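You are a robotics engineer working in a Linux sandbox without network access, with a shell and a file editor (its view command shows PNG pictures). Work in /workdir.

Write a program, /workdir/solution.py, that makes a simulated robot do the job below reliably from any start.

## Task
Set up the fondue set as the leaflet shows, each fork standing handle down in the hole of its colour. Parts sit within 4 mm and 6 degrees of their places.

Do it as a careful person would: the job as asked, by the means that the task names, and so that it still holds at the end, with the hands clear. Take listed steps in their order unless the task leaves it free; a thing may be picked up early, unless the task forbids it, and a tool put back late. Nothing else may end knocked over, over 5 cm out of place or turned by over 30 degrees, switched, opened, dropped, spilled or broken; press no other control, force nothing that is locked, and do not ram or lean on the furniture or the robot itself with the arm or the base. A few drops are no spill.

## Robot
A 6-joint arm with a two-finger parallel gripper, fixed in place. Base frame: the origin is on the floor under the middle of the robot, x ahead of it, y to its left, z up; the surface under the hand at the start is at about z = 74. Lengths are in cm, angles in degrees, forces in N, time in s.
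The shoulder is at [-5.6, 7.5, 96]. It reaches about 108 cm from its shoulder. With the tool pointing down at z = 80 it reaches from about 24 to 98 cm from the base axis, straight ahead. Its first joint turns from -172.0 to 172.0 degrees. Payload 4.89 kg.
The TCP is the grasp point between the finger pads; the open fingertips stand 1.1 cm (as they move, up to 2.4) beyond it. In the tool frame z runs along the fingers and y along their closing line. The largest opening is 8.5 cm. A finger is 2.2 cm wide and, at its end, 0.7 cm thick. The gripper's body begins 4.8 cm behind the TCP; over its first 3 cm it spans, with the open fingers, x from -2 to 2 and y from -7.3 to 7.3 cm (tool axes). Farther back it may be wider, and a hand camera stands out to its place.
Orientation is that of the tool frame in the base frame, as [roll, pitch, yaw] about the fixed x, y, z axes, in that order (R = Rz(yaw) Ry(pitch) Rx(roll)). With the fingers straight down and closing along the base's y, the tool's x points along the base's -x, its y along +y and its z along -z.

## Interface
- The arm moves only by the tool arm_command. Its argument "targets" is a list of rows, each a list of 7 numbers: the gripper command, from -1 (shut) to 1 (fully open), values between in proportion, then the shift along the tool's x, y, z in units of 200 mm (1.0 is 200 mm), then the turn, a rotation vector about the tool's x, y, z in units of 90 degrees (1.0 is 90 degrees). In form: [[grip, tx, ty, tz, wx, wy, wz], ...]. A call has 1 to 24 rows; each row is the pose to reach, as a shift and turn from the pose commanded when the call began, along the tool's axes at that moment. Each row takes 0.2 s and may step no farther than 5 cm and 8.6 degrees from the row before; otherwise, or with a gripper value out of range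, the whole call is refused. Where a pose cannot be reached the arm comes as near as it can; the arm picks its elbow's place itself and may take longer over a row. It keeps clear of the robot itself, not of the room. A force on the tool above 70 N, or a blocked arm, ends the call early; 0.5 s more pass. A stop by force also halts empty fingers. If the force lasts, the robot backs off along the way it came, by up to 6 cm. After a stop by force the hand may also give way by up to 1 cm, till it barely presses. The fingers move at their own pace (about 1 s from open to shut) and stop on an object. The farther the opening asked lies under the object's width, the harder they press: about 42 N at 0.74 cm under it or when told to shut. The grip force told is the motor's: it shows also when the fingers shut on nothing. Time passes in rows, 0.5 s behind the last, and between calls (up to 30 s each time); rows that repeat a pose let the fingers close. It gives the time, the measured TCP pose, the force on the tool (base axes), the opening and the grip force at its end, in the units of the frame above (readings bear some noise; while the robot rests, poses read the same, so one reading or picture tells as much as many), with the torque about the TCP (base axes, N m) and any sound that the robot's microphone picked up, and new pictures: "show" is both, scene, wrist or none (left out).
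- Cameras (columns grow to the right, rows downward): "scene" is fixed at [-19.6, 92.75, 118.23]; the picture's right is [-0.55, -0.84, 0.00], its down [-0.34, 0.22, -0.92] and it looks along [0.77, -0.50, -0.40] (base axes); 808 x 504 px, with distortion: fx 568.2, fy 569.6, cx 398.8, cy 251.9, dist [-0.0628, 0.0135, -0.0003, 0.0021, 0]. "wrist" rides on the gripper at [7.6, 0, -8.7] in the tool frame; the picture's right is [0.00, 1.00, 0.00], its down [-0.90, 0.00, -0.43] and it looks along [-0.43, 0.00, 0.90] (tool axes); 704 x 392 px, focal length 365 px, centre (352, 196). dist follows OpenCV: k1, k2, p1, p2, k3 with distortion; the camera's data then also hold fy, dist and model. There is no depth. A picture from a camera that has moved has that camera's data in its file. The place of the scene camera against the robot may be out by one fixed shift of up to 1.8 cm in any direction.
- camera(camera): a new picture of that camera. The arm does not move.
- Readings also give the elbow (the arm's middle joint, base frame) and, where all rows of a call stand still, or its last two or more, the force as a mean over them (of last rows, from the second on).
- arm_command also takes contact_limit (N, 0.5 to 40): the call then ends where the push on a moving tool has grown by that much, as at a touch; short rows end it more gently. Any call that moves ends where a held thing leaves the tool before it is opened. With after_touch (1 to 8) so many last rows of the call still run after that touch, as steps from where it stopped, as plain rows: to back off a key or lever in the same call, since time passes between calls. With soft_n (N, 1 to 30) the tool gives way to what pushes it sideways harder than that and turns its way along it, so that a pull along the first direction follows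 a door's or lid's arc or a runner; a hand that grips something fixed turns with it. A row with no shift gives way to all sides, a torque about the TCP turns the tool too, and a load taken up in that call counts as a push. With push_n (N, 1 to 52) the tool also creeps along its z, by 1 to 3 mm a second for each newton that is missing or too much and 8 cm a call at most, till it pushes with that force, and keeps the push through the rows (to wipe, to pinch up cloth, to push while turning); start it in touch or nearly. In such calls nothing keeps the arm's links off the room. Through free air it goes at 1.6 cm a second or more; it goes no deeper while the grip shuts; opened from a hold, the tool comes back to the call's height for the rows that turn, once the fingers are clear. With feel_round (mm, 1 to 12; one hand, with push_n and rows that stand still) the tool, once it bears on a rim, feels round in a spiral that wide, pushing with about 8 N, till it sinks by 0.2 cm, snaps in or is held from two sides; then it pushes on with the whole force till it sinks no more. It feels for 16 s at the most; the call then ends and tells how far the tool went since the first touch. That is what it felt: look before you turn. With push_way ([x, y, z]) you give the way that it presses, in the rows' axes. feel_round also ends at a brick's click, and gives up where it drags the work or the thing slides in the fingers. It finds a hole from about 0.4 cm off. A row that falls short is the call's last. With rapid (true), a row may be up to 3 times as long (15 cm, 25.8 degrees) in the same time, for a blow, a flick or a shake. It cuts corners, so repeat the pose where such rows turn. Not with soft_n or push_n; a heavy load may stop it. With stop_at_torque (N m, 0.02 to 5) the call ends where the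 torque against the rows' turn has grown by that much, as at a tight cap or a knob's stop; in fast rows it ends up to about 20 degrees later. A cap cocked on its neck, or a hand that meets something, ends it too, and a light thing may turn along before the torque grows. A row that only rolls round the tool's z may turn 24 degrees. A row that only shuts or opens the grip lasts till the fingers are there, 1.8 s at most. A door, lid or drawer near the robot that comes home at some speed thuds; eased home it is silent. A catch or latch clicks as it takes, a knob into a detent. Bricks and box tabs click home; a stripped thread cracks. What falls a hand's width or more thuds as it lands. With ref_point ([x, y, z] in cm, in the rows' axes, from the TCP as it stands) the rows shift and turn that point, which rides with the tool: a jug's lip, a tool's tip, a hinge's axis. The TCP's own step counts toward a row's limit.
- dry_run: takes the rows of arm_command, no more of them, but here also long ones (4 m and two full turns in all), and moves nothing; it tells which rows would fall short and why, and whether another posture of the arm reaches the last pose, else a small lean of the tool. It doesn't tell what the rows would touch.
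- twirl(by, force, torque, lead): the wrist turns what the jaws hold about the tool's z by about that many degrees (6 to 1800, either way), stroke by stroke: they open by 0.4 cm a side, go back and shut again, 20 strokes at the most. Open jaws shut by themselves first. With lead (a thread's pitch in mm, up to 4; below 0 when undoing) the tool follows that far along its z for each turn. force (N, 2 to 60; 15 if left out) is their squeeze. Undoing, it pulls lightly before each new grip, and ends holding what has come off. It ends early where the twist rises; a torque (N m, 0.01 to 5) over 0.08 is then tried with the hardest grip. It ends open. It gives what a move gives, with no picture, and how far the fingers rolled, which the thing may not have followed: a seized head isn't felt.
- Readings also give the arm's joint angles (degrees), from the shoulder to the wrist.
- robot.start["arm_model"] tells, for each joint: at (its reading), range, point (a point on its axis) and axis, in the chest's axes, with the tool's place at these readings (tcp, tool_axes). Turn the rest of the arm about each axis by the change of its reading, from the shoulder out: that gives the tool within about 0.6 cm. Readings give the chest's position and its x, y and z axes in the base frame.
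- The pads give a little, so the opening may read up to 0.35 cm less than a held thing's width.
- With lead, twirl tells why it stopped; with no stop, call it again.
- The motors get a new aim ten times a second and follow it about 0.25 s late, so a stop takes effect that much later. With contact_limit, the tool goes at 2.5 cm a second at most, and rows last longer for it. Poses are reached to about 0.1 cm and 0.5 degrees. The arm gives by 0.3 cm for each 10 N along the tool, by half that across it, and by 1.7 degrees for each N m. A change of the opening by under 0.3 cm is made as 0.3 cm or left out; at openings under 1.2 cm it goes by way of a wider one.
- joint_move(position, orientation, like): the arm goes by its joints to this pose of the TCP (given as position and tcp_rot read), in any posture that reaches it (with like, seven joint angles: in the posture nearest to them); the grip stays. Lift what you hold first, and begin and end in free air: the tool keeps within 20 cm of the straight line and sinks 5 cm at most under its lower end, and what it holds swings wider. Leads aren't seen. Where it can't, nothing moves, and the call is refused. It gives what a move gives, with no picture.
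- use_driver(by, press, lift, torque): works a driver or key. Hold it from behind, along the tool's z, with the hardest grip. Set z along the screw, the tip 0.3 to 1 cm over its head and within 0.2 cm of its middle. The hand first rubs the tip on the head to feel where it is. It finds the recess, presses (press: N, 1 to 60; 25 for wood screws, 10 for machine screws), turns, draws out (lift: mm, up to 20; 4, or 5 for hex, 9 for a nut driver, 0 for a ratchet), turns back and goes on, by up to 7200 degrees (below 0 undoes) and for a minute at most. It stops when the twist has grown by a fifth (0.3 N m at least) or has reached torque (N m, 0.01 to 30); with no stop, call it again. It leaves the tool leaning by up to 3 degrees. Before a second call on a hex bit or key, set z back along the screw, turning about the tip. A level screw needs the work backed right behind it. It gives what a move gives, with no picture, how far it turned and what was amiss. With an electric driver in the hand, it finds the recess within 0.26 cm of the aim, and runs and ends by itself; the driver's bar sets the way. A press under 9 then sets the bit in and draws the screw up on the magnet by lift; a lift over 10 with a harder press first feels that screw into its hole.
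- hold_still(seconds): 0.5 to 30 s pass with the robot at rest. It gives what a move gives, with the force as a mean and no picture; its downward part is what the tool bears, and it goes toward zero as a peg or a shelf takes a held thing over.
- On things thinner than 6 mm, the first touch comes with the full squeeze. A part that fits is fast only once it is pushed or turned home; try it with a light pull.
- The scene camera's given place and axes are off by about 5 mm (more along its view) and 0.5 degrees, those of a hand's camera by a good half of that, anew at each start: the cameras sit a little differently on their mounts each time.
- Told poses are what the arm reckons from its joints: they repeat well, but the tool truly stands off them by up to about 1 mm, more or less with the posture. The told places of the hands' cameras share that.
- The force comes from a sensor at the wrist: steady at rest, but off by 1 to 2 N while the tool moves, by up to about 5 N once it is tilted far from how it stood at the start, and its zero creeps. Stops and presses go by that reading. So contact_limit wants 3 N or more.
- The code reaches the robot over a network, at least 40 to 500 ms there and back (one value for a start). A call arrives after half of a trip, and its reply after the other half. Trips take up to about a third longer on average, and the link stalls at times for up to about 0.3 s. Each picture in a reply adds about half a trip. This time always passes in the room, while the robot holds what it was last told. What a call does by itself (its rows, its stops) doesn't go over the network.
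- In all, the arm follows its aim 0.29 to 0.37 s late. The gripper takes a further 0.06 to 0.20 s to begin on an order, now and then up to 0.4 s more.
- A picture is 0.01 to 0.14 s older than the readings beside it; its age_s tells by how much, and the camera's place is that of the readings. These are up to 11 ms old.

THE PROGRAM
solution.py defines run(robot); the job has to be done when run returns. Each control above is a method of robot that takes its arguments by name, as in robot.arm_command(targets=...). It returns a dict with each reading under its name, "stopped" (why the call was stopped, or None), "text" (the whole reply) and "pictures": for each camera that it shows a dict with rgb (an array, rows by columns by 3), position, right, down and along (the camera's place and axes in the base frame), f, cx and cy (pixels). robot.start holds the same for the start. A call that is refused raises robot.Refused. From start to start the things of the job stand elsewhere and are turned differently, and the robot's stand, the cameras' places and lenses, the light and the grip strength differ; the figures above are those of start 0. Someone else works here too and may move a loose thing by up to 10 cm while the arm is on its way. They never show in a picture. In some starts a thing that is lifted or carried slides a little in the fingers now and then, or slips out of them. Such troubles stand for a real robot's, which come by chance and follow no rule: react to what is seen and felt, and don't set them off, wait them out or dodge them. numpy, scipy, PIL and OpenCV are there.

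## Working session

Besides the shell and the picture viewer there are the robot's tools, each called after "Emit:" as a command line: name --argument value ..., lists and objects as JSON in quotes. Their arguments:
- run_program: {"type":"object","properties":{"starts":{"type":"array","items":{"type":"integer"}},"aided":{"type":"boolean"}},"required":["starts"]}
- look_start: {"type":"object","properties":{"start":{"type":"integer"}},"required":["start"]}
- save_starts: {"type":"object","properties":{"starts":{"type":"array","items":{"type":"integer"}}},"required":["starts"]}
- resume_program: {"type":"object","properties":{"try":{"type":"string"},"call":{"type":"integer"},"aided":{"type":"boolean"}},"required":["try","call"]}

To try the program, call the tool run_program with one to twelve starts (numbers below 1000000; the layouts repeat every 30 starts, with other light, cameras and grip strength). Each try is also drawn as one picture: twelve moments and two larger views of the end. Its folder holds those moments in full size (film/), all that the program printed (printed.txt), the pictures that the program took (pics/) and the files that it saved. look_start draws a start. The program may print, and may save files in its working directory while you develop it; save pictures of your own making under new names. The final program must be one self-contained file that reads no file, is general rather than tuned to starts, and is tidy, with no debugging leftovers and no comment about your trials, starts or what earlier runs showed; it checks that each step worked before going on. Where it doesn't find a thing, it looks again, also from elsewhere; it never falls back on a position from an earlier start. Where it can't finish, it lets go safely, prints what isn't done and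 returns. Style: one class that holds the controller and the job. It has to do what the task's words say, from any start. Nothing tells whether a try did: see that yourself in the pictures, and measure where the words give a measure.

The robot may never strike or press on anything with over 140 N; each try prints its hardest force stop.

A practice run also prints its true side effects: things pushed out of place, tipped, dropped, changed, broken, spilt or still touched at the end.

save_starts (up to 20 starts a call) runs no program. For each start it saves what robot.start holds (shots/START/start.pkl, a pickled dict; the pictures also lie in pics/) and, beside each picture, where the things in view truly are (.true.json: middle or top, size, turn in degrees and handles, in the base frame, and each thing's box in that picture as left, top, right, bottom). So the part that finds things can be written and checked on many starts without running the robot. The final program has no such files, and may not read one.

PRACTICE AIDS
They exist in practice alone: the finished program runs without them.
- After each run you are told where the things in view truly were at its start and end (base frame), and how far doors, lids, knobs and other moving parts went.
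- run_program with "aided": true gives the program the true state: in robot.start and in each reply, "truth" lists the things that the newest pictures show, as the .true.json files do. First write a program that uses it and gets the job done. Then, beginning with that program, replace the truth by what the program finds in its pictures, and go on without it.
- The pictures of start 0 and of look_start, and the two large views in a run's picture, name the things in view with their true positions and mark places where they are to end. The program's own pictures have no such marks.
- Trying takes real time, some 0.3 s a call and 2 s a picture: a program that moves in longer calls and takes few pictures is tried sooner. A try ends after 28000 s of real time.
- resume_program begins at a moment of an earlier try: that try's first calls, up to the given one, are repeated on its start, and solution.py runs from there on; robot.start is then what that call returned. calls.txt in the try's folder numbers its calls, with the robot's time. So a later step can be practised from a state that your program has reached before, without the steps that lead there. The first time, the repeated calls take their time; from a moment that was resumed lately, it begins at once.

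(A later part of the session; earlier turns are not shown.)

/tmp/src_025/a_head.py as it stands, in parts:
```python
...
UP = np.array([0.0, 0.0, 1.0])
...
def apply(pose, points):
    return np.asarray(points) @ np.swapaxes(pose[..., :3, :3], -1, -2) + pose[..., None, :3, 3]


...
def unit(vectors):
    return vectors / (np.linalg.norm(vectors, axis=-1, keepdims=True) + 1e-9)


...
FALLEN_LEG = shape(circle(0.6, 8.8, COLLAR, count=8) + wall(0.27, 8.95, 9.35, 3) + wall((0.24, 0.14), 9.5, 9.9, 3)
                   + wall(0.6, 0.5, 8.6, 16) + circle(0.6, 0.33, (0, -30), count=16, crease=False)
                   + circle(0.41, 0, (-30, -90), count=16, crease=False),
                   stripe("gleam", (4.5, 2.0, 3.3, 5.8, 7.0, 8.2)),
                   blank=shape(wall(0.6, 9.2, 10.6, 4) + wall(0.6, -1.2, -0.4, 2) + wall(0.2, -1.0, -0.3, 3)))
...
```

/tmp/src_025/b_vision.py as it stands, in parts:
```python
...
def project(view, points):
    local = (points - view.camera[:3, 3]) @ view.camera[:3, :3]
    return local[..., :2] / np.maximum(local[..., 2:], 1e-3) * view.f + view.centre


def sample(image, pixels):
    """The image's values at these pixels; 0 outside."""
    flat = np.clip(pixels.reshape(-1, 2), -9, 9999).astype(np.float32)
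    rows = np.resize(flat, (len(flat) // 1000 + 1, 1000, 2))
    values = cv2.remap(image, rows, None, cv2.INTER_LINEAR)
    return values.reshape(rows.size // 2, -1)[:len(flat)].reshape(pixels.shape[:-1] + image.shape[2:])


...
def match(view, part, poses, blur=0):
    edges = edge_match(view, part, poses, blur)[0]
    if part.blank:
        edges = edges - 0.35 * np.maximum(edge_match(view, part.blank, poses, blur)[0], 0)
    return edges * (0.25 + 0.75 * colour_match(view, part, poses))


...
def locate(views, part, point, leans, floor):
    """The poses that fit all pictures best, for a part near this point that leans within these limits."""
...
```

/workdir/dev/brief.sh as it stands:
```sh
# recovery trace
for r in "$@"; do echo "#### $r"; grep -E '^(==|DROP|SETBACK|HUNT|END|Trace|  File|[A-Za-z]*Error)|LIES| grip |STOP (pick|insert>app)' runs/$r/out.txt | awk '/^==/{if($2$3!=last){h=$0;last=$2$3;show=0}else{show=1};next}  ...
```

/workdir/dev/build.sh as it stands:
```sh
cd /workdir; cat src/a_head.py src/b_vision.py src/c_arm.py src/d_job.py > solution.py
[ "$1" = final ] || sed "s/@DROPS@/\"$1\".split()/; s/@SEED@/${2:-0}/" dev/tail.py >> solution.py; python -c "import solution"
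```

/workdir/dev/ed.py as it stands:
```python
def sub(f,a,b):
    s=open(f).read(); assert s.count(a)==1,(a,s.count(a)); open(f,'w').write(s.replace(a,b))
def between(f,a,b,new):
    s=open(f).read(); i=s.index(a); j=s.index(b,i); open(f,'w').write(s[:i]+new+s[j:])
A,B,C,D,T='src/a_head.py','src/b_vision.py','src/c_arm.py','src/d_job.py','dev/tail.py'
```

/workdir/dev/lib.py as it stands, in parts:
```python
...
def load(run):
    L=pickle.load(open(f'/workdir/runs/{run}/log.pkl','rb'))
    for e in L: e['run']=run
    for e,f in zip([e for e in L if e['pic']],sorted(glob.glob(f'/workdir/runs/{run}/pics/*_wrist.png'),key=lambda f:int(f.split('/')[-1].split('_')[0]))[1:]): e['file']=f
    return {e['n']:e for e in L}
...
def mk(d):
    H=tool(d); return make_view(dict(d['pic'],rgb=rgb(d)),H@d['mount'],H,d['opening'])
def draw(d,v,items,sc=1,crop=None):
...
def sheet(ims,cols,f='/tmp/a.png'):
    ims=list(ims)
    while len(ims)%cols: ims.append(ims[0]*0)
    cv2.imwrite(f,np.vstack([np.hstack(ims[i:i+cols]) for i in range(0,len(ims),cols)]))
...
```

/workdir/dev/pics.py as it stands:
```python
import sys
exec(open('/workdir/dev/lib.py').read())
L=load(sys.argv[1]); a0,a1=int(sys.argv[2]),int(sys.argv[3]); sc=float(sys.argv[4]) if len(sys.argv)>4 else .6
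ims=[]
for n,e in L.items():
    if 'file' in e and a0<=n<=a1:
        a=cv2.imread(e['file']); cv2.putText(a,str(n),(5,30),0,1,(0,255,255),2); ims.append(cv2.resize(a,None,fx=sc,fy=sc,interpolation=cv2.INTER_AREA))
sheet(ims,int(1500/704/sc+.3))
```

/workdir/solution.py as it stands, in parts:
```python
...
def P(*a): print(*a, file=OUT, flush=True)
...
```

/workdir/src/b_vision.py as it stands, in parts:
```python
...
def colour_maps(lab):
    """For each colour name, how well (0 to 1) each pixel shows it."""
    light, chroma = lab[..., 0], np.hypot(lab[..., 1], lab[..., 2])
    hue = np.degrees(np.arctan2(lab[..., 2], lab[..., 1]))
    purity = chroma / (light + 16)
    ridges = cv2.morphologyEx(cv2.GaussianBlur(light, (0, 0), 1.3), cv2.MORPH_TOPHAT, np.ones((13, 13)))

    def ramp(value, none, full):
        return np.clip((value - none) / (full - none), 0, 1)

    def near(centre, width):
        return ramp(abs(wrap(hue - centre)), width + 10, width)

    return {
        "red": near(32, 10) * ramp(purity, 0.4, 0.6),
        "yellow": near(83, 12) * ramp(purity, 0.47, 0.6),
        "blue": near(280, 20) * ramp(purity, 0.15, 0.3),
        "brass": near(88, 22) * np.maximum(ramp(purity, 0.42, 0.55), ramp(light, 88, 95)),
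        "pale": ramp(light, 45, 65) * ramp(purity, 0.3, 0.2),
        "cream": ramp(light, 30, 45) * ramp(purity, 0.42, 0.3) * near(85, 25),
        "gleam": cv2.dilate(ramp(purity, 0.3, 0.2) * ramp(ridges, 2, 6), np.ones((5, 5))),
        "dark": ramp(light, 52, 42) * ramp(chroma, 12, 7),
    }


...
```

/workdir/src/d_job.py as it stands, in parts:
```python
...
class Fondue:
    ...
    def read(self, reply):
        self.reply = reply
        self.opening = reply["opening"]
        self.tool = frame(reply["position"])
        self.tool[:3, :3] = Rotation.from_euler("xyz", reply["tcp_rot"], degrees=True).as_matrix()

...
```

View /tmp/a.png

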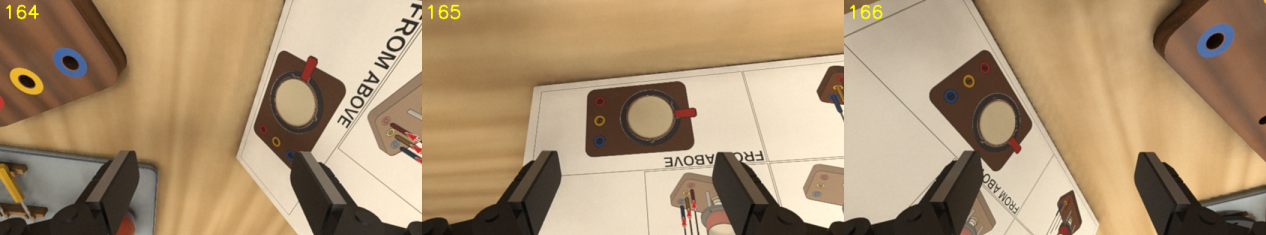

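```bash
cd /workdir && cat > /tmp/hs2.py <<'E'
exec(open('/workdir/dev/lib.py').read())
import re,os
from multiprocessing import Pool
jobs=[]
for f in sorted(glob.glob('runs/01[5-8]*/out.txt')+glob.glob('runs/02*/out.txt')):
    cur=''
    for l in open(f):
        if l.startswith('=='): cur=l
        m=re.match(r'HUNT #(\d+) \[(.*?)\] ([\d.]+) \[.*?\] err \[(.*?)\] lean ([\d.]+)',l)
        if m and 'leg' in cur and float(m[3])>0.36 and float(m[5])>30:
            jobs.append((f.split('/')[1],int(m[1]),np.array(m[2].split(),float),float(m[3]),np.linalg.norm([float(x) for x in m[4].split()])))
print(len(jobs),flush=True)
def go(j):
    r,n,pt,sc,e=j; L=load(r); ds=[d for k,d in L.items() if k<=n and 'file' in d][-3:]
    views=[mk(d) for d in ds]; table=ds[0]['board'][2,3]-2.8
    ps=locate(views,FALLEN_LEG,pt+UP,(40,140),table)
    ms=[np.average(np.sort([match(v,FALLEN_LEG,p) for v in views]),weights=(1,2,1)) for p in ps]
    p=ps[int(np.argmax(ms))]; c=apply(p,5*UP)[0]
    ts=[t for d in ds for t in d['truth'] if t['name']=='stand leg']
    e=min([np.linalg.norm(c-t['centre']) for t in ts]+[99])
    return r,[d['n'] for d in ds],p,max(ms),e
cv2.setNumThreads(1)
with Pool(2) as P: R=P.map(go,jobs,1)
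pickle.dump(R,open('/tmp/leghunts.pkl','wb'))
E
OMP_NUM_THREADS=1 OPENBLAS_NUM_THREADS=1 timeout 570 python /tmp/hs2.py; ls -la /tmp/leghunts.pkl
```

```text
50
-rw-r--r-- 1 agent agent 13069 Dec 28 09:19 /tmp/leghunts.pkl
```

```bash
cd /workdir && cat > /tmp/hs3.py <<'E'
exec(open('/workdir/dev/lib.py').read())
R=pickle.load(open('/tmp/leghunts.pkl','rb'))
def contrast(view,pose):
    axis=apply(pose,np.outer(np.linspace(1,8,15),UP))
    side=unit(np.cross(pose[:3,2],axis-view.camera[:3,3]))
    px=project(view,axis+np.array([-1.1,-0.4,-0.2,0,0.2,0.4,1.1])[:,None,None]*side)
    lab=sample(view.lab,px); ok=(sample(view.free,px)>0.5).all(0)
    if ok.sum()<3: return np.nan
    return min(np.median(np.linalg.norm(lab[1:-1]-lab[i],axis=-1).mean(0)[ok]) for i in (0,-1))
out=[];ims=[]
for r,ns,p,m,e in sorted(R,key=lambda x:(x[4]>1.2,x[3])):
    L=load(r); vs=[mk(L[n]) for n in ns]; c=np.array([contrast(v,p) for v in vs])
    print('T' if e<1.2 else 'F',r,ns[-1],'%.2f'%m,c.round(1),'%.1f'%np.nanmean(c),p[:3,3].round())
    if e>1.2: ims.append(draw(L[ns[1]],vs[1],[(FALLEN_LEG,p,(0,255,0))],1,(*project(vs[1],apply(p,5*UP))[0],120)))
sheet(ims,6)
E
python /tmp/hs3.py
```

```text
T 028_start6 172 0.34 [15.3 14.3 17.3] 15.6 [37. 63. 78.]
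T 016_start18 183 0.50 [26.4 26.5 25.6] 26.2 [48. 28. 77.]
T 015_start2 235 0.54 [22.9 24.1 16.2] 21.1 [35. 72. 75.]
T 015_start2 74 0.57 [18.  22.8 18.7] 19.8 [36. 69. 76.]
T 015_start18 149 0.57 [25.7 30.5 27.2] 27.8 [42. 36. 77.]
T 015_start2 232 0.58 [22.8 22.4 15.2] 20.1 [35. 72. 75.]
T 015_start18 80 0.61 [17.1 17.6 22.1] 18.9 [51. 62. 75.]
T 028_start8 119 0.63 [21.7 25.1 26.1] 24.3 [53. 69. 74.]
T 015_start18 156 0.63 [28.  27.9 23.6] 26.5 [42. 36. 77.]
T 015_start2 118 0.63 [10.2 14.8 13.7] 12.9 [20. 66. 76.]
T 015_start2 239 0.63 [25.8 21.7 14.8] 20.8 [35. 72. 75.]
T 016_start18 186 0.64 [29.5 30.6 24. ] 28.0 [42. 36. 77.]
T 015_start2 92 0.64 [13.9 13.4 12.4] 13.2 [27. 73. 75.]
T 015_start2 96 0.64 [14.8 13.6 15.8] 14.7 [19. 67. 75.]
T 016_start18 145 0.65 [13.8 12.9 11.9] 12.8 [52. 61. 75.]
T 028_start24 103 0.67 [22.3 16.1 10.7] 16.4 [20. 67. 75.]
T 028_start6 66 0.69 [19.8 24.4 23.1] 22.4 [43. 61. 77.]
T 015_start18 91 0.69 [22.3 21.2 20.7] 21.4 [51. 62. 74.]
T 015_start2 134 0.69 [11.7 15.3 17.4] 14.8 [25. 65. 75.]
T 015_start2 114 0.71 [14.7 14.2 12.4] 13.7 [28. 72. 75.]
T 028_start8 200 0.71 [14.7 16.9 16.2] 15.9 [28. 65. 75.]
T 028_start6 100 0.72 [30.3 26.9 22.4] 26.5 [59. 57. 77.]
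T 016_start19 124 0.74 [23.9 27.1 18.9] 23.3 [46. 58. 77.]
T 028_start6 235 0.74 [19.5 20.  20.6] 20.0 [36. 63. 76.]
T 016_start19 82 0.76 [19.7 18.7 14.9] 17.8 [29. 66. 74.]
T 016_start19 144 0.78 [13.2 15.  20.2] 16.1 [13. 73. 75.]
T 028_start6 144 0.81 [26.3 23.9 23.2] 24.5 [50. 36. 75.]
F 015_start18 152 0.13 [17.3 22.1 29.9] 23.1 [24. 35. 75.]
F 015_start2 70 0.20 [12.2 11.9 11. ] 11.7 [37. 93. 74.]
F 015_start2 210 0.37 [31.  28.9 31.6] 30.5 [25. 58. 75.]
F 028_start6 188 0.38 [10.4 14.3 14.3] 13.0 [63. 20. 75.]
F 028_start8 80 0.39 [ 8.1  9.7 12.5] 10.1 [59. 23. 75.]
F 028_start8 259 0.39 [20.7 19.9 24.6] 21.7 [63. 79. 76.]
F 028_start6 280 0.39 [15.9 14.5 16.5] 15.7 [63. 21. 74.]
F 028_start8 280 0.40 [19.4 19.7 21.7] 20.3 [63. 79. 77.]
F 028_start6 212 0.41 [31.1 15.5 25.5] 24.1 [71. 14. 74.]
F 028_start6 284 0.41 [22.4 21.7 23.9] 22.7 [70. 13. 77.]
F 028_start8 307 0.42 [19.1 20.7 23. ] 20.9 [63. 79. 76.]
F 028_start8 184 0.42 [19.4 21.6 23.5] 21.5 [63. 79. 77.]
F 028_start6 184 0.44 [ 9.7 14.7 14.1] 12.8 [62. 20. 76.]
F 028_start8 76 0.44 [18.3 22.1 17.2] 19.2 [74. 62. 76.]
F 028_start6 204 0.44 [12.1 13.  15.5] 13.5 [63. 21. 74.]
F 028_start6 200 0.45 [19.6 21.  23.9] 21.5 [71. 14. 74.]
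F 028_start6 140 0.53 [23.7 27.  25.5] 25.4 [87. 51. 75.]
F 028_start8 166 0.53 [21.9 22.3 20.8] 21.7 [82. 57. 75.]
F 028_start8 188 0.53 [25.3 24.9 25.1] 25.1 [77. 65. 75.]
F 028_start8 311 0.54 [27.4 23.5 23.9] 25.0 [84. 59. 75.]
F 028_start8 233 0.55 [25.6 24.1 25.8] 25.2 [84. 59. 75.]
F 028_start8 263 0.55 [26.1 24.9 25.1] 25.4 [77. 65. 75.]
F 028_start8 288 0.55 [24.1 24.4 26.1] 24.9 [84. 59. 75.]
```

View /tmp/a.png

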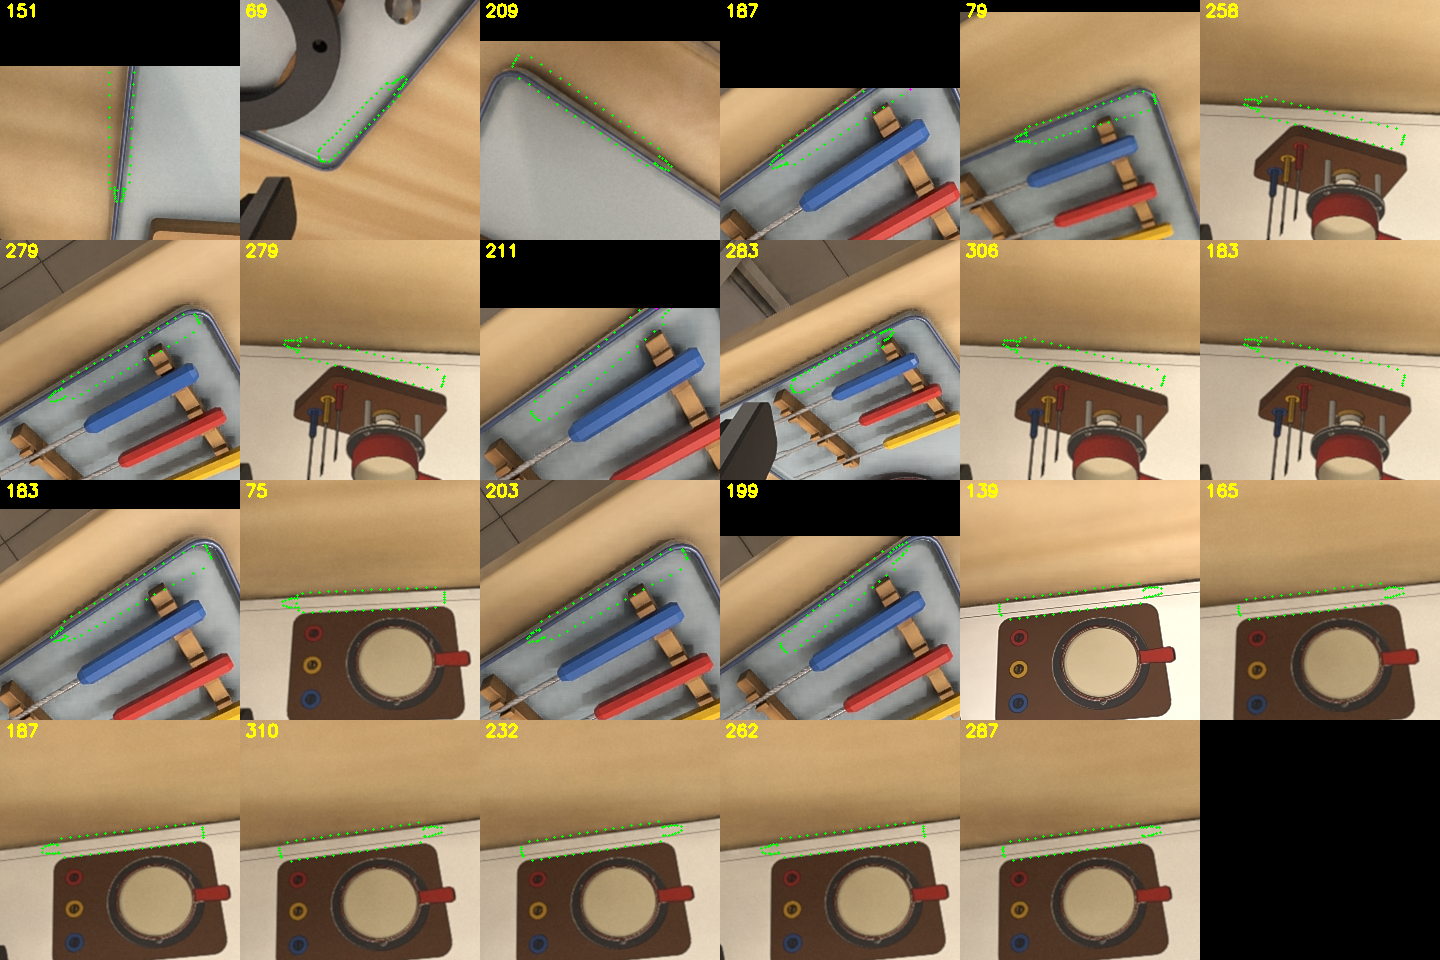

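```bash
cd /workdir && cat > /tmp/hs3.py <<'E'
exec(open('/workdir/dev/lib.py').read())
R=pickle.load(open('/tmp/leghunts.pkl','rb'))
def feat(view,pose):
    axis=apply(pose,np.outer(np.linspace(1,8,15),UP))
    side=unit(np.cross(pose[:3,2],axis-view.camera[:3,3]))
    px=project(view,axis+np.array([-0.4,-0.2,0,0.2,0.4])[:,None,None]*side)
    lab=sample(view.lab,px); ok=(sample(view.free,px)>0.5).all(0)
    if ok.sum()<3: return [np.nan]*3
    L=np.median(lab[:,ok,0],1); ref=np.median(view.lab[...,0][view.free>.5])
    return [np.median(L),np.median(L)/ref,np.median(np.hypot(lab[:,ok,1],lab[:,ok,2]))]
for r,ns,p,m,e in sorted(R,key=lambda x:(x[4]>1.2,x[3])):
    L=load(r); vs=[mk(L[n]) for n in ns]; c=np.array([feat(v,p) for v in vs])
    print('T' if e<1.2 else 'F',r,ns[-1],'%.2f'%m,c[:,0].round(),c[:,1].round(2),c[:,2].round(), '%.2f'%np.nanmean(c[:,1]))
E
python /tmp/hs3.py
```

```text
T 028_start6 172 0.34 [52. 56. 65.] [0.75 0.72 0.86] [3. 7. 4.] 0.78
T 016_start18 183 0.50 [52. 45. 59.] [1.06 0.77 0.88] [6. 5. 4.] 0.91
T 015_start2 235 0.54 [65. 60. 71.] [1.04 0.84 1.01] [ 7. 11. 12.] 0.96
T 015_start2 74 0.57 [62. 65. 67.] [1.04 0.99 1.04] [9. 8. 8.] 1.02
T 015_start18 149 0.57 [55. 52. 62.] [1.13 0.97 0.98] [6. 4. 4.] 1.02
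T 015_start2 232 0.58 [55. 62. 67.] [0.98 0.91 0.98] [ 8. 11. 12.] 0.96
T 015_start18 80 0.61 [49. 51. 56.] [0.79 0.74 0.77] [8. 8. 8.] 0.77
T 028_start8 119 0.63 [66. 52. 60.] [0.97 0.76 0.78] [10. 11. 12.] 0.84
T 015_start18 156 0.63 [57. 48. 59.] [1.05 0.88 0.87] [6. 4. 5.] 0.93
T 015_start2 118 0.63 [54. 57. 63.] [0.97 0.77 0.9 ] [ 8. 10.  7.] 0.88
T 015_start2 239 0.63 [64. 65. 60.] [1.03 0.95 0.93] [ 8. 11. 11.] 0.97
T 016_start18 186 0.64 [57. 63. 64.] [1.04 0.95 0.92] [6. 5. 5.] 0.97
T 015_start2 92 0.64 [52. 62. 61.] [0.86 0.88 0.94] [10.  9.  7.] 0.89
T 015_start2 96 0.64 [61. 53. 65.] [0.96 0.8  0.98] [10.  9.  7.] 0.91
T 016_start18 145 0.65 [58. 53. 56.] [0.85 0.81 0.82] [10.  7.  8.] 0.83
T 028_start24 103 0.67 [58. 45. 47.] [0.99 0.74 0.75] [3. 3. 3.] 0.83
T 028_start6 66 0.69 [64. 64. 62.] [0.91 0.78 0.77] [7. 5. 4.] 0.82
T 015_start18 91 0.69 [49. 54. 55.] [0.78 0.8  0.82] [10.  7.  7.] 0.80
T 015_start2 134 0.69 [59. 73. 65.] [0.92 0.96 0.96] [7. 9. 8.] 0.95
T 015_start2 114 0.71 [56. 59. 60.] [0.86 0.85 0.92] [10. 10.  7.] 0.88
T 028_start8 200 0.71 [48. 60. 56.] [0.78 0.78 0.85] [7. 8. 5.] 0.81
T 028_start6 100 0.72 [65. 62. 63.] [0.9  0.83 0.75] [6. 5. 6.] 0.83
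T 016_start19 124 0.74 [50. 53. 49.] [0.91 0.86 0.81] [6. 5. 6.] 0.86
T 028_start6 235 0.74 [52. 62. 68.] [0.77 0.73 0.88] [7. 7. 4.] 0.80
T 016_start19 82 0.76 [46. 49. 55.] [0.9  0.85 0.84] [6. 7. 9.] 0.86
T 016_start19 144 0.78 [57. 52. 52.] [0.92 0.83 0.95] [4. 5. 4.] 0.90
T 028_start6 144 0.81 [54. 55. 63.] [0.87 0.84 0.81] [6. 6. 7.] 0.84
F 015_start18 152 0.13 [49. 42. 41.] [0.85 0.63 0.61] [23. 18. 10.] 0.70
F 015_start2 70 0.20 [68. 65. 79.] [1.04 0.98 1.18] [4. 4. 4.] 1.07
F 015_start2 210 0.37 [38. 37. 49.] [0.6  0.55 0.66] [14. 10.  5.] 0.60
F 028_start6 188 0.38 [55. 65. 70.] [0.97 0.99 0.98] [2. 2. 2.] 0.98
F 028_start8 80 0.39 [51. 52. 65.] [0.92 0.86 0.94] [4. 4. 4.] 0.91
F 028_start8 259 0.39 [81. 72. 89.] [1.16 0.99 1.1 ] [15. 15. 16.] 1.08
F 028_start6 280 0.39 [47. 57. 68.] [0.84 0.93 1.01] [2. 2. 2.] 0.93
F 028_start8 280 0.40 [79. 73. 78.] [1.16 1.01 1.1 ] [15. 15. 14.] 1.09
F 028_start6 212 0.41 [61. 64. 71.] [1.   1.01 1.  ] [2. 2. 1.] 1.00
F 028_start6 284 0.41 [41. 66. 61.] [0.68 1.08 0.93] [21.  3.  2.] 0.89
F 028_start8 307 0.42 [71. 74. 90.] [1.17 0.99 1.1 ] [14. 15. 16.] 1.09
F 028_start8 184 0.42 [74. 72. 87.] [1.13 0.98 1.11] [14. 15. 15.] 1.07
F 028_start6 184 0.44 [61. 64. 65.] [0.98 0.98 1.  ] [2. 2. 2.] 0.99
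F 028_start8 76 0.44 [79. 75. 82.] [1.23 1.13 1.11] [15. 14. 15.] 1.16
F 028_start6 204 0.44 [60. 56. 67.] [0.91 0.93 0.99] [2. 2. 2.] 0.95
F 028_start6 200 0.45 [58. 62. 73.] [0.99 0.98 0.99] [2. 2. 2.] 0.98
F 028_start6 140 0.53 [78. 85. 88.] [1.23 1.07 1.15] [12. 12. 12.] 1.15
F 028_start8 166 0.53 [79. 75. 76.] [1.21 1.13 1.07] [15. 14. 14.] 1.14
F 028_start8 188 0.53 [83. 75. 79.] [1.23 1.11 1.08] [15. 15. 14.] 1.14
F 028_start8 311 0.54 [85. 71. 76.] [1.26 1.07 1.07] [15. 14. 14.] 1.13
F 028_start8 233 0.55 [78. 73. 80.] [1.25 1.08 1.07] [14. 14. 14.] 1.13
F 028_start8 263 0.55 [86. 74. 77.] [1.28 1.08 1.07] [15. 15. 14.] 1.14
F 028_start8 288 0.55 [75. 73. 81.] [1.25 1.13 1.07] [14. 14. 15.] 1.15
```

```bash
cd /workdir && cat > /tmp/hs4.py <<'E'
exec(open('/workdir/dev/lib.py').read())
R=pickle.load(open('/tmp/leghunts.pkl','rb'))
ramp=lambda v,a,b:np.clip((v-a)/(b-a),0,1)
for r,ns,p,m,e in sorted(R,key=lambda x:(x[4]>1.2,x[3])):
    if e>1.2 and m<0.42: continue
    L=load(r); vs=[mk(L[n]) for n in ns]; G=[v.colours['gleam'] for v in vs]; o=[]
    for f in (lambda l:ramp(cv2.medianBlur(l.astype(np.uint8),11).astype(np.float32),80,70),lambda l:ramp(cv2.medianBlur(l.astype(np.uint8),11).astype(np.float32),82,72),
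              lambda l:ramp(cv2.GaussianBlur(l,(0,0),3),80,68),lambda l:ramp(cv2.GaussianBlur(l,(0,0),3)/np.median(l),1.25,1.05),lambda l:ramp(cv2.erode(l,np.ones((7,7))),75,60)):
        for v,g in zip(vs,G): v.colours['gleam']=(g*f(v.lab[...,0].copy())).astype(np.float32)
        o.append(np.average(np.sort([match(v,FALLEN_LEG,p) for v in vs]),weights=(1,2,1)))
    print('T' if e<1.2 else 'F',r,ns[-1],'%.2f'%m,np.array(o)-m)
E
python /tmp/hs4.py
```

```text
T 028_start6 172 0.34 [-0.13 -0.11 -0.14 -0.02  0.  ]
T 016_start18 183 0.50 [ 0.  0.  0. -0.  0.]
T 015_start2 235 0.54 [-0.05 -0.02 -0.11 -0.06 -0.02]
T 015_start2 74 0.57 [-0.05 -0.02 -0.13 -0.17 -0.04]
T 015_start18 149 0.57 [ 0.    0.   -0.01 -0.27  0.  ]
T 015_start2 232 0.58 [-0.02 -0.   -0.08 -0.14 -0.02]
T 015_start18 80 0.61 [ 0.  0. -0.  0.  0.]
T 028_start8 119 0.63 [ 0.    0.   -0.02 -0.01  0.  ]
T 015_start18 156 0.63 [-0.01  0.   -0.07 -0.24  0.  ]
T 015_start2 118 0.63 [-0.14 -0.12 -0.17 -0.07 -0.  ]
T 015_start2 239 0.63 [-0.08 -0.04 -0.15 -0.14 -0.04]
T 016_start18 186 0.64 [-0.04 -0.01 -0.2  -0.24 -0.01]
T 015_start2 92 0.64 [-0.13 -0.1  -0.13 -0.17 -0.02]
T 015_start2 96 0.64 [-0.12 -0.09 -0.11 -0.1  -0.02]
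T 016_start18 145 0.65 [-0.   -0.   -0.08 -0.05  0.  ]
T 028_start24 103 0.67 [-0.01 -0.   -0.08 -0.18  0.  ]
T 028_start6 66 0.69 [-0.07 -0.04 -0.13 -0.   -0.01]
T 015_start18 91 0.69 [ 0.    0.   -0.04 -0.03  0.  ]
T 015_start2 134 0.69 [-0.37 -0.35 -0.36 -0.24 -0.08]
T 015_start2 114 0.71 [-0.2  -0.17 -0.22 -0.18 -0.  ]
T 028_start8 200 0.71 [-0.15 -0.13 -0.18 -0.18 -0.02]
T 028_start6 100 0.72 [-0.08 -0.05 -0.22 -0.03 -0.02]
T 016_start19 124 0.74 [-0.05 -0.03 -0.1  -0.23  0.  ]
T 028_start6 235 0.74 [-0.31 -0.27 -0.36 -0.08 -0.07]
T 016_start19 82 0.76 [ 0.    0.    0.   -0.15  0.  ]
T 016_start19 144 0.78 [-0.08 -0.06 -0.15 -0.32 -0.  ]
T 028_start6 144 0.81 [-0.12 -0.1  -0.23 -0.18 -0.01]
F 028_start8 307 0.42 [-0.16 -0.14 -0.16 -0.09 -0.15]
F 028_start8 184 0.42 [-0.17 -0.15 -0.17 -0.09 -0.16]
F 028_start6 184 0.44 [-0.   -0.   -0.01 -0.01 -0.02]
F 028_start8 76 0.44 [-0.22 -0.16 -0.18 -0.12 -0.14]
F 028_start6 204 0.44 [-0.   -0.   -0.01 -0.01 -0.01]
F 028_start6 200 0.45 [-0.05 -0.02 -0.05  0.   -0.05]
F 028_start6 140 0.53 [-0.38 -0.37 -0.37 -0.2  -0.23]
F 028_start8 166 0.53 [-0.28 -0.21 -0.24 -0.19 -0.29]
F 028_start8 188 0.53 [-0.28 -0.22 -0.26 -0.14 -0.3 ]
F 028_start8 311 0.54 [-0.23 -0.18 -0.23 -0.17 -0.27]
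F 028_start8 233 0.55 [-0.3  -0.24 -0.28 -0.17 -0.3 ]
F 028_start8 263 0.55 [-0.26 -0.2  -0.24 -0.14 -0.27]
F 028_start8 288 0.55 [-0.27 -0.21 -0.25 -0.2  -0.27]
```

```bash
cd /workdir && python - <<'E'
exec(open('dev/ed.py').read())
sub(B,'''np.ones((13, 13)))
''','''np.ones((13, 13)))
    darkest = cv2.erode(light, np.ones((7, 7)))
''')
sub(B,'''ramp(ridges, 2, 6), np.ones((5, 5))),''','''ramp(ridges, 2, 6), np.ones((5, 5))) * ramp(darkest, 77, 62),''')
E
awk 'length>120' src/*.py; sh dev/build.sh "leg" 7
```

```text
(no output)
```

Emit:
run_program --starts '[13,17,23,4]' --aided true

```text
start 13: the program ran to its end; ended at 968 s after 278 calls; force stops 0; side effects: none; picture: runs/029_start13/film.png
truly, at the start (base frame, cm): fondue board middle [54.3, 47.1, 75.4], turned -61.0 degrees; stand leg middle [26.3, 72.3, 79.4], turned -48.0 degrees; stand leg middle [30.3, 67.8, 79.4], turned -48.0 degrees; stand leg middle [34.3, 63.3, 79.4], turned -48.0 degrees; candle cup middle [21.0, 66.2, 75.2], turned -48.0 degrees; tea light middle [27.7, 58.7, 75.2], turned -48.0 degrees; pot ring middle [37.8, 74.5, 75.7], turned -48.0 degrees; fondue pot middle [83.5, 27.3, 77.6], turned -62.0 degrees; red fondue fork middle [69.8, 20.2, 76.0], turned 120.0 degrees; yellow fondue fork middle [73.3, 22.1, 76.0], turned 120.0 degrees; blue fondue fork middle [66.2, 18.3, 76.0], turned 120.0 degrees; burner tray middle [31.8, 69.1, 75.0], turned -48.0 degrees
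truly, at the end (base frame, cm): fondue board middle [54.3, 47.1, 75.4], turned -61.0 degrees; stand leg middle [52.8, 44.0, 79.6], turned 72.0 degrees; stand leg middle [58.0, 52.6, 79.6], turned 55.0 degrees; stand leg middle [47.9, 52.8, 79.6], turned -179.0 degrees; candle cup middle [52.9, 49.7, 77.0], turned -94.0 degrees; tea light middle [52.8, 49.7, 77.9], turned -80.0 degrees; pot ring middle [52.9, 49.8, 83.8], turned -61.0 degrees; fondue pot middle [51.8, 51.9, 86.6], turned -62.0 degrees; red fondue fork middle [54.2, 37.0, 84.2], turned 119.0 degrees; yellow fondue fork middle [58.6, 39.4, 84.2], turned 119.0 degrees; blue fondue fork middle [62.9, 41.8, 84.2], turned 118.0 degrees; pot tray middle [77.3, 24.1, 75.1], turned -62.0 degrees
leg 1: it slipped out of the fingers
leg 2: it slipped out of the fingers
leg 3: it slipped out of the fingers
The fondue set is set up.

start 17: the program ran to its end; ended at 874 s after 270 calls; force stops 0; side effects: none; picture: runs/029_start17/film.png
truly, at the start (base frame, cm): fondue board middle [44.1, 37.0, 75.4], turned -43.0 degrees; stand leg middle [13.1, 61.3, 79.4], turned -28.0 degrees; stand leg middle [18.4, 58.5, 79.4], turned -28.0 degrees; stand leg middle [23.7, 55.6, 79.4], turned -28.0 degrees; candle cup middle [10.2, 53.8, 75.2], turned -28.0 degrees; tea light middle [19.0, 49.0, 75.2], turned -28.0 degrees; pot ring middle [23.1, 67.3, 75.7], turned -28.0 degrees; fondue pot middle [71.6, 17.8, 77.6], turned -44.0 degrees; red fondue fork middle [60.7, 6.8, 76.0], turned 138.0 degrees; yellow fondue fork middle [63.5, 9.7, 76.0], turned 138.0 degrees; blue fondue fork middle [57.9, 3.9, 76.0], turned 138.0 degrees; burner tray middle [19.3, 60.2, 75.0], turned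 -28.0 degrees
truly, at the end (base frame, cm): fondue board middle [44.2, 37.0, 75.4], turned -43.0 degrees; stand leg middle [43.6, 33.5, 79.6], turned -55.0 degrees; stand leg middle [46.0, 43.3, 79.6], turned 123.0 degrees; stand leg middle [36.3, 40.4, 79.6], turned -106.0 degrees; candle cup middle [41.9, 39.0, 77.0], turned -56.0 degrees; tea light middle [41.9, 39.0, 77.9], turned -56.0 degrees; pot ring middle [42.0, 39.1, 83.8], turned -43.0 degrees; fondue pot middle [40.2, 40.7, 86.6], turned -43.0 degrees; red fondue fork middle [47.2, 27.3, 84.2], turned 136.0 degrees; yellow fondue fork middle [50.6, 30.9, 84.2], turned 136.0 degrees; blue fondue fork middle [54.0, 34.6, 84.2], turned 136.0 degrees; pot tray middle [66.7, 12.8, 75.1], turned -44.0 degrees
leg 1: it slipped out of the fingers
leg 2: it slipped out of the fingers
leg 3: it slipped out of the fingers
The fondue set is set up.

start 23: the program ran to its end; ended at 1115 s after 329 calls; force stops 0; side effects: none; picture: runs/029_start23/film.png
truly, at the start (base frame, cm): fondue board middle [52.0, 38.8, 75.4], turned -42.0 degrees; stand leg middle [23.4, 63.7, 79.4], turned -68.0 degrees; stand leg middle [25.6, 58.1, 79.4], turned -68.0 degrees; stand leg middle [27.8, 52.6, 79.4], turned -68.0 degrees; candle cup middle [16.3, 59.8, 75.2], turned -68.0 degrees; tea light middle [20.0, 50.6, 75.2], turned -68.0 degrees; pot ring middle [34.9, 61.8, 75.7], turned -68.0 degrees; fondue pot middle [77.9, 17.3, 77.6], turned -64.0 degrees; red fondue fork middle [63.9, 10.8, 76.0], turned 118.0 degrees; yellow fondue fork middle [67.5, 12.5, 76.0], turned 118.0 degrees; blue fondue fork middle [60.3, 9.0, 76.0], turned 118.0 degrees; pot tray middle [71.6, 14.3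, 75.1], turned -64.0 degrees; fondue set leaflet middle [73.7, 60.6, 87.3], turned -39.0 degrees
truly, at the end (base frame, cm): fondue board middle [52.1, 38.8, 75.4], turned -42.0 degrees; stand leg middle [51.7, 35.3, 79.6], turned -124.0 degrees; stand leg middle [53.7, 45.1, 79.6], turned 78.0 degrees; stand leg middle [44.2, 42.0, 79.6], turned 92.0 degrees; candle cup middle [49.8, 40.8, 77.0], turned -96.0 degrees; tea light middle [49.8, 40.7, 77.9], turned -94.0 degrees; pot ring middle [49.9, 40.7, 83.8], turned -42.0 degrees; fondue pot middle [48.1, 42.4, 86.6], turned -42.0 degrees; red fondue fork middle [55.3, 29.1, 84.2], turned 138.0 degrees; yellow fondue fork middle [58.7, 32.8, 84.2], turned 138.0 degrees; blue fondue fork middle [61.9, 36.6, 84.2], turned 138.0 degrees; pot tray middle [71.6, 14.3, 75.1], turned -64.0 degrees; fondue set leaflet middle [73.7, 60.6, 87.3], turned -39.0 degrees
tea light: the fingers did not close on it
leg 1: it slipped out of the fingers
leg 2: it slipped out of the fingers
leg 3: it slipped out of the fingers
leg 3: it can't be stood up in this grip
The fondue set is set up.

start 4: the program ran to its end; ended at 1109 s after 244 calls; force stops 0; side effects: none; picture: runs/029_start4/film.png
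truly, at the start (base frame, cm): fondue board middle [56.2, 46.8, 75.4], turned -49.0 degrees; stand leg middle [26.3, 72.3, 79.4], turned -54.0 degrees; stand leg middle [29.9, 67.4, 79.4], turned -54.0 degrees; stand leg middle [33.4, 62.6, 79.4], turned -54.0 degrees; candle cup middle [20.5, 66.8, 75.2], turned -54.0 degrees; tea light middle [26.3, 58.7, 75.2], turned -54.0 degrees; pot ring middle [38.0, 73.3, 75.7], turned -54.0 degrees; fondue pot middle [77.9, 29.1, 77.6], turned -41.0 degrees; red fondue fork middle [67.6, 17.5, 76.0], turned 141.0 degrees; yellow fondue fork middle [70.2, 20.6, 76.0], turned 141.0 degrees; blue fondue fork middle [65.0, 14.5, 76.0], turned 141.0 degrees; burner tray middle [31.5, 68.6, 75.0], turned -54.0 degrees
truly, at the end (base frame, cm): fondue board middle [56.2, 46.8, 75.4], turned -49.0 degrees; stand leg middle [32.7, 67.9, 75.0], turned -144.0 degrees; stand leg middle [58.5, 52.9, 79.6], turned 138.0 degrees; stand leg middle [48.7, 50.9, 79.6], turned -131.0 degrees; candle cup middle [54.2, 49.1, 77.0], turned -73.0 degrees; tea light middle [54.1, 49.1, 77.9], turned -71.0 degrees; pot ring middle [38.0, 73.4, 75.7], turned -54.0 degrees; fondue pot middle [77.9, 29.1, 77.6], turned -41.0 degrees; red fondue fork middle [67.6, 17.5, 76.0], turned 141.0 degrees; blue fondue fork middle [65.0, 14.5, 76.0], turned 141.0 degrees; burner tray middle [31.5, 68.6, 75.0], turned -54.0 degrees
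tea light: the fingers did not close on it
leg 1: it slipped out of the fingers
leg 2: it slipped out of the fingers
leg 3: it slipped out of the fingers
leg 3: it lies so that it can't be gripped
leg 3: it lies so that it can't be gripped
leg 3: it lies so that it can't be gripped
leg 3: it lies so that it can't be gripped
leg 3: it lies so that it can't be gripped
leg 3: it lies so that it can't be gripped
leg 3: it lies so that it can't be gripped
Not done: leg 3, ring, pot, blue fork, yellow fork, red fork
```

```bash
cd /workdir && cat > /tmp/tl.py <<'E'
exec(open('/workdir/dev/lib.py').read())
for r in ('029_start23','029_start4'):
    L=load(r); print(r); k=0
    for n,d in L.items():
        if d['cur']=='tea light' and k<12:
            k+=1; print(n,d['time'],d['where'],np.array(d['position']),d['opening'],d['finger_force'],d['force'],[t['centre'] for t in d.get('truth',[]) if t['name']=='tea light'],d['stopped'] and d['stopped'][:40])
E
python /tmp/tl.py; sh dev/brief.sh 029_start4 | sed -n 14,26p; python dev/pics.py 029_start4 152 160
```

```text
029_start23
34 110.5 pick>sight>gaze>travel [20.64 50.71 89.73] 8.53 0.1 [-0.6, -0.2, 0.4] [[20.0, 50.6, 75.2]] None
35 115.3 pick>travel [20.03 50.47 83.74] 5.83 0.0 [0.0, -0.4, 0.0] [[20.0, 50.6, 75.2]] None
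36 116.7 pick [20.05 50.56 83.17] 5.83 0.0 [-0.4, -0.4, 0.4] [[20.0, 50.6, 75.2]] None
37 121.5 pick [19.98 50.63 77.74] 5.83 0.0 [-0.5, -0.2, 0.2] [[15.6, 58.9, 75.2]] None
38 122.8 pick>settle [20.05 50.49 77.75] 5.83 0.0 [-0.5, 0.2, 0.5] [[15.6, 58.9, 75.2]] None
39 124.2 pick>settle [20.07 50.59 77.65] 5.83 0.0 [-0.5, -0.3, 0.3] [[15.6, 58.9, 75.2]] None
40 125.5 pick>settle [19.98 50.63 77.75] 5.83 0.1 [-0.1, -0.1, 0.2] [[15.6, 58.9, 75.2]] None
41 126.8 pick>settle [20.   50.48 77.74] 5.83 0.1 [-0.4, -0.1, 0.4] [[15.6, 58.9, 75.2]] None
42 129.2 pick [19.99 50.48 77.74] 3.46 0.0 [-0.2, 0.0, 0.6] [[15.6, 58.9, 75.2]] None
43 131.3 recover>release [20.02 50.56 77.74] 5.83 0.0 [-0.2, -0.5, 0.3] [[15.6, 58.9, 75.2]] None
44 133.1 recover>release [20.07 50.46 83.73] 5.83 0.1 [-0.2, -0.4, -0.1] [[15.6, 58.9, 75.2]] None
45 137.6 find_board>gaze>travel [ 56.74  35.77 106.9 ] 8.53 0.0 [-0.2, -0.7, -0.2] [[15.6, 58.9, 75.2]] None
029_start4
30 101.5 pick>sight>gaze>travel [27.09 58.93 88.99] 8.51 0.0 [-0.2, -0.1, 0.3] [[26.3, 58.7, 75.2]] None
31 106.2 pick>travel [26.32 58.67 83.71] 5.79 0.0 [0.3, 0.3, 0.2] [[26.3, 58.7, 75.2]] None
32 107.5 pick [26.32 58.68 83.22] 5.79 0.2 [0.1, 0.1, 0.3] [[24.4, 61.4, 75.2]] None
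33 112.1 pick [26.26 58.65 77.76] 5.79 0.0 [0.7, 0.2, 0.1] [[20.7, 66.8, 75.2]] None
34 113.5 pick>settle [26.27 58.65 77.76] 5.79 0.0 [0.3, 0.1, 0.2] [[20.7, 66.8, 75.2]] None
35 114.7 pick>settle [26.35 58.7  77.66] 5.79 0.0 [0.6, 0.0, -0.3] [[20.7, 66.8, 75.2]] None
36 115.9 pick>settle [26.35 58.74 77.75] 5.79 0.0 [0.2, 0.2, -0.1] [[20.7, 66.8, 75.2]] None
37 117.2 pick>settle [26.28 58.66 77.77] 5.79 0.1 [0.2, 0.4, -0.1] [[20.7, 66.8, 75.2]] None
38 119.5 pick [26.29 58.67 77.77] 3.39 0.0 [0.2, 0.4, -0.1] [[20.7, 66.8, 75.2]] None
39 121.7 recover>release [26.29 58.66 77.77] 5.79 0.0 [0.0, 0.5, -0.2] [[20.7, 66.8, 75.2]] None
40 123.4 recover>release [26.25 58.64 83.73] 5.79 0.1 [0.0, 0.2, -0.5] [[20.7, 66.8, 75.2]] None
41 127.7 find_board>gaze>travel [ 60.5   43.77 105.91] 8.51 0.0 [-0.4, 1.0, 0.0] [[20.7, 66.8, 75.2]] None
SETBACK leg 2 #108 carry it slipped out of the fingers
 LIES [(([-13.2, 11. , -2.2]), 90)]
HUNT #116 [53.73 65.52 75.99] 0.66 [0.64 0.71 0.65] err [ 0.01 -0.02 0.02] lean 90.1/90 yaw 167.9/-102.0 lean 90 to -12 18s
 #116 grip hand [168. 25. 0.] in part [1.4 0. 6.5] rel 65
 #119 STOP pick  11: the force on the tool changed b [55.38 65.96 76.6 ] F [0.4, 1.2, 0.0] op 3.23
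== leg 3 t 456.1 # 132
SETBACK leg 3 #143 carry it slipped out of the fingers
 LIES [(([-28.3, -3.7, -1.8]), 90)]
HUNT #151 [32.51 68.18 75.83] 0.70 [0.66 0.73 0.7 ] err [-0.08 0.05 0.03] lean 88.5/90 yaw 127.1/-144.0 lean 89 to -53 17s
SETBACK leg 3 #151 pick>grip_for it lies so that it can't be gripped
== leg 3 t 558.6 # 159
HUNT #165 [33.4 62.65 78.92] 0.59 [0.53 0.59 0.66] err [-0.27 -0.1 0.61] lean 83.0/90 yaw 122.5/-144.0 lean 83 to -57 16s
HUNT #169 [32.16 68.21 75.55] 0.69 [0.65 0.67 0.78] err [-0.04 0.01 0.1 ] lean 89.5/90 yaw 126.6/-144.0 lean 89 to -53 16s
```

```bash
cd /workdir && python dev/pics.py 029_start4 148 151
```

```text
(no output)
```

View /tmp/a.png

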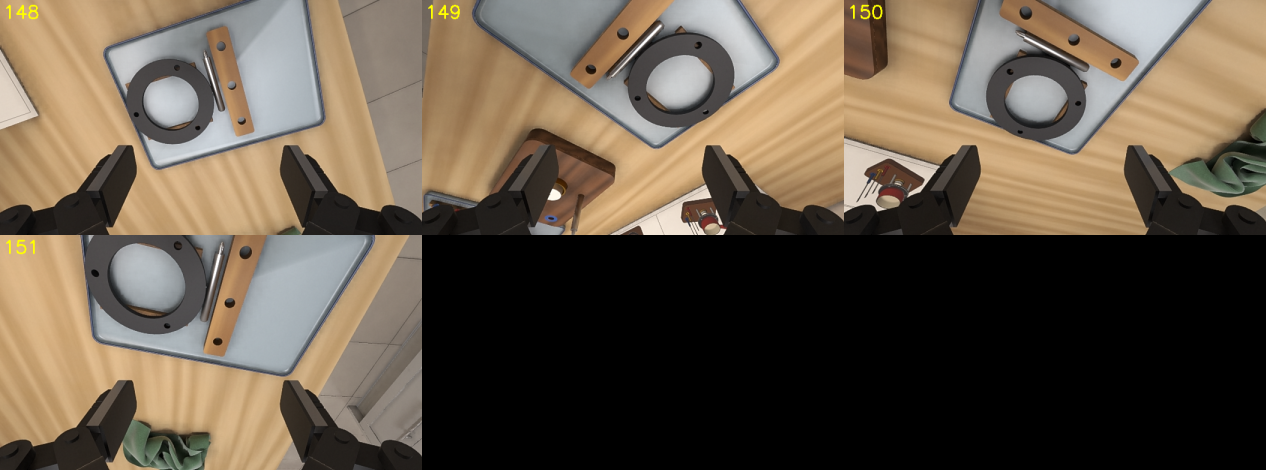

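```bash
cd /workdir && for d in runs/0[0-2]*; do if ! grep -q 'DROPS = "[a-z]' $d/solution.py; then n=$(grep -v "is set up" $d/printed.txt | head -4 | cut -c1-70 | tr '\n' '|'); echo "$(basename $d): $n"; fi; done | awk -F': ' '{c++} length($2)>0{print} END{print c" runs"}' | tail -40; cat > /tmp/sl.py <<'E'
exec(open('/workdir/dev/lib.py').read())
import os
for r in sorted(glob.glob('runs/0*')):
    if not os.path.exists(r+'/log.pkl'): continue
    try: L=pickle.load(open(r+'/log.pkl','rb'))
    except Exception as e: continue
    for d in L:
        s=d.get('stopped') or ''
        if 'left the tool' in s and 'TEST' not in s: print(r,d.get('n'),d.get('held'),d.get('where'),d['position'],s[:20])
E
python /tmp/sl.py
```

```text
003_start0: time: 2.1|position: [47.61, 40.46, 109.99]|tcp_rot: [179.8, -0.1, -135.2]|force: [-0.4, 0.0, -0.1]|
004_start23: [73.28, 47.27, 88.92] [73.24213848 47.32246228 88.93999531]|[60.02, 58.04, 88.91] [60.03065714 58.02090893 88.93999531]|[63.16, 61.95, 96.91] [63.17725909 61.90663874 96.93999531]|[74.1, 53.1, 96.91] [74.05730255 53.09615326 96.93999531]|
005_start1: STOP time: 20.0|position: [30.95, 47.42, 100.77]|tcp_rot: [179.6, 0.6, 52.8]|force: [-0.3, 0.4, -0.5]|
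005_start10: 0.5 6.42|0 4.26|-0.4 2.51|-0.7 1.25|
005_start20: 0.5 6.44|0 4.23|-0.4 2.52|-0.7 1.25|
006_start10:        candle cup [10.3, 62.1, 75.2] -44.0 0 [74.4, 76.0]|above candle cup t5 [10.29 62.21 83.36] err [-0.01  0.11  0.  ] F [-0.|       candle cup [10.3, 62.1, 75.2] -44.0 0 [74.4, 76.0]|at           t8 [10.26 62.09 77.35] err [-0.04 -0.01 -0.01] F [-0.4, 0|
007_start0:        candle cup [20.3, 63.5, 75.2] -36.0 0 [74.4, 76.0]|above candle cup t5 [20.36 63.59 83.36] err [0.06 0.09 0.  ] F [-0.4, |       candle cup [20.3, 63.5, 75.2] -36.0 0 [74.4, 76.0]|at           t7 [20.3  63.46 77.37] err [ 0.   -0.04  0.01] F [-0.8, 0|
007_start1:        candle cup [-0.9, 64.7, 75.2] -36.0 0 [74.4, 76.0]|above candle cup t5 [-0.87 64.83 83.31] err [ 0.03  0.13 -0.05] F [0.1|       candle cup [-0.9, 64.7, 75.2] -36.0 0 [74.4, 76.0]|at           t8 [-0.96 64.66 77.39] err [-0.06 -0.04  0.03] F [0.1, -0|
007_start3:        candle cup [16.7, 59.8, 75.2] -32.0 0 [74.4, 76.0]|above candle cup t5 [16.71 59.79 83.36] err [ 0.01 -0.01  0.  ] F [0.1|       candle cup [16.7, 59.8, 75.2] -32.0 0 [74.4, 76.0]|at           t8 [16.75 59.82 77.31] err [ 0.05  0.02 -0.05] F [0.1, -0|
007_start4:        candle cup [20.5, 66.8, 75.2] -54.0 0 [74.4, 76.0]|above candle cup t5 [20.43 66.9  83.32] err [-0.07  0.1  -0.04] F [-0.|       candle cup [20.5, 66.8, 75.2] -54.0 0 [74.4, 76.0]|at           t8 [20.52 66.71 77.39] err [ 0.02 -0.09  0.03] F [-0.4, 0|
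009_start12: check failed leg 1|check failed leg 2|check failed blue fork|check failed yellow fork|
010_start13: check failed leg 2|check failed blue fork|check failed red fork|
010_start16: candle cup it is no longer where it was seen|tea light it slipped out of the fingers|tea light it is not to be seen|tea light it is not to be seen|
010_start5: check failed leg 1|check failed leg 3|check failed blue fork|check failed red fork|
010_start9: check failed leg 2|check failed leg 3|check failed blue fork|check failed red fork|
011_start16: leg 1: it slipped out of the fingers|leg 3: it is no longer where it was seen|leg 3: it is no longer where it was seen|ring: it does not sit in its place|
011_start6: blue fork: it does not go into its place|yellow fork: it does not go into its place|yellow fork: the arm was stopped on its way|red fork: it does not go into its place|
011_start8: blue fork: it does not go into its place|blue fork: the arm was stopped on its way|blue fork: the arm was stopped on its way|blue fork: the arm was stopped on its way|
012_start6: candle cup: the arm was stopped on its way|candle cup: the arm was stopped on its way|candle cup: the arm was stopped on its way|candle cup: the arm was stopped on its way|
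018_start25: candle cup: it slipped out of the fingers|
018_start26: candle cup: it slipped out of the fingers|
018_start27: tea light: the fingers did not close on it|
018_start29: candle cup: the fingers did not close on it|
019_start101: pot: it does not sit in its place|
019_start105: red fork: it does not sit in its place|red fork: it does not sit in its place|red fork: it lies so that it can't be gripped|red fork: it does not sit in its place|
020_start105: pot: it does not sit in its place|pot: it does not sit in its place|Not done: pot, blue fork, yellow fork, red fork|
025_start217: tea light: the fingers did not close on it|
025_start220: tea light: it slipped out of the fingers|tea light: it slipped out of the fingers|
027_start220: candle cup: it slipped out of the fingers|
57 runs
runs/007_start0 None None None [32.55, 80.44, 81.83] stopped in row 5: th
runs/010_start16 41 tea light put>approach>travel>move [46.76, 49.56, 91.17] stopped in row 15: t
runs/016_start19 230 ring insert [46.94, 51.89, 86.5] stopped in row 14: t
runs/017_start24 75 tea light insert>approach>carry [33.76, 48.32, 84.34] stopped in row 20: t
runs/018_start25 20 candle cup pick [12.83, 73.52, 81.08] stopped in row 5: th
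runs/018_start26 21 candle cup insert>approach>carry [13.96, 57.24, 82.78] stopped in row 5: th
runs/024_start19 190 ring pick [30.75, 78.88, 81.67] stopped in row 5: th
runs/027_start220 22 candle cup pick [10.29, 62.17, 81.06] stopped in row 5: th
```

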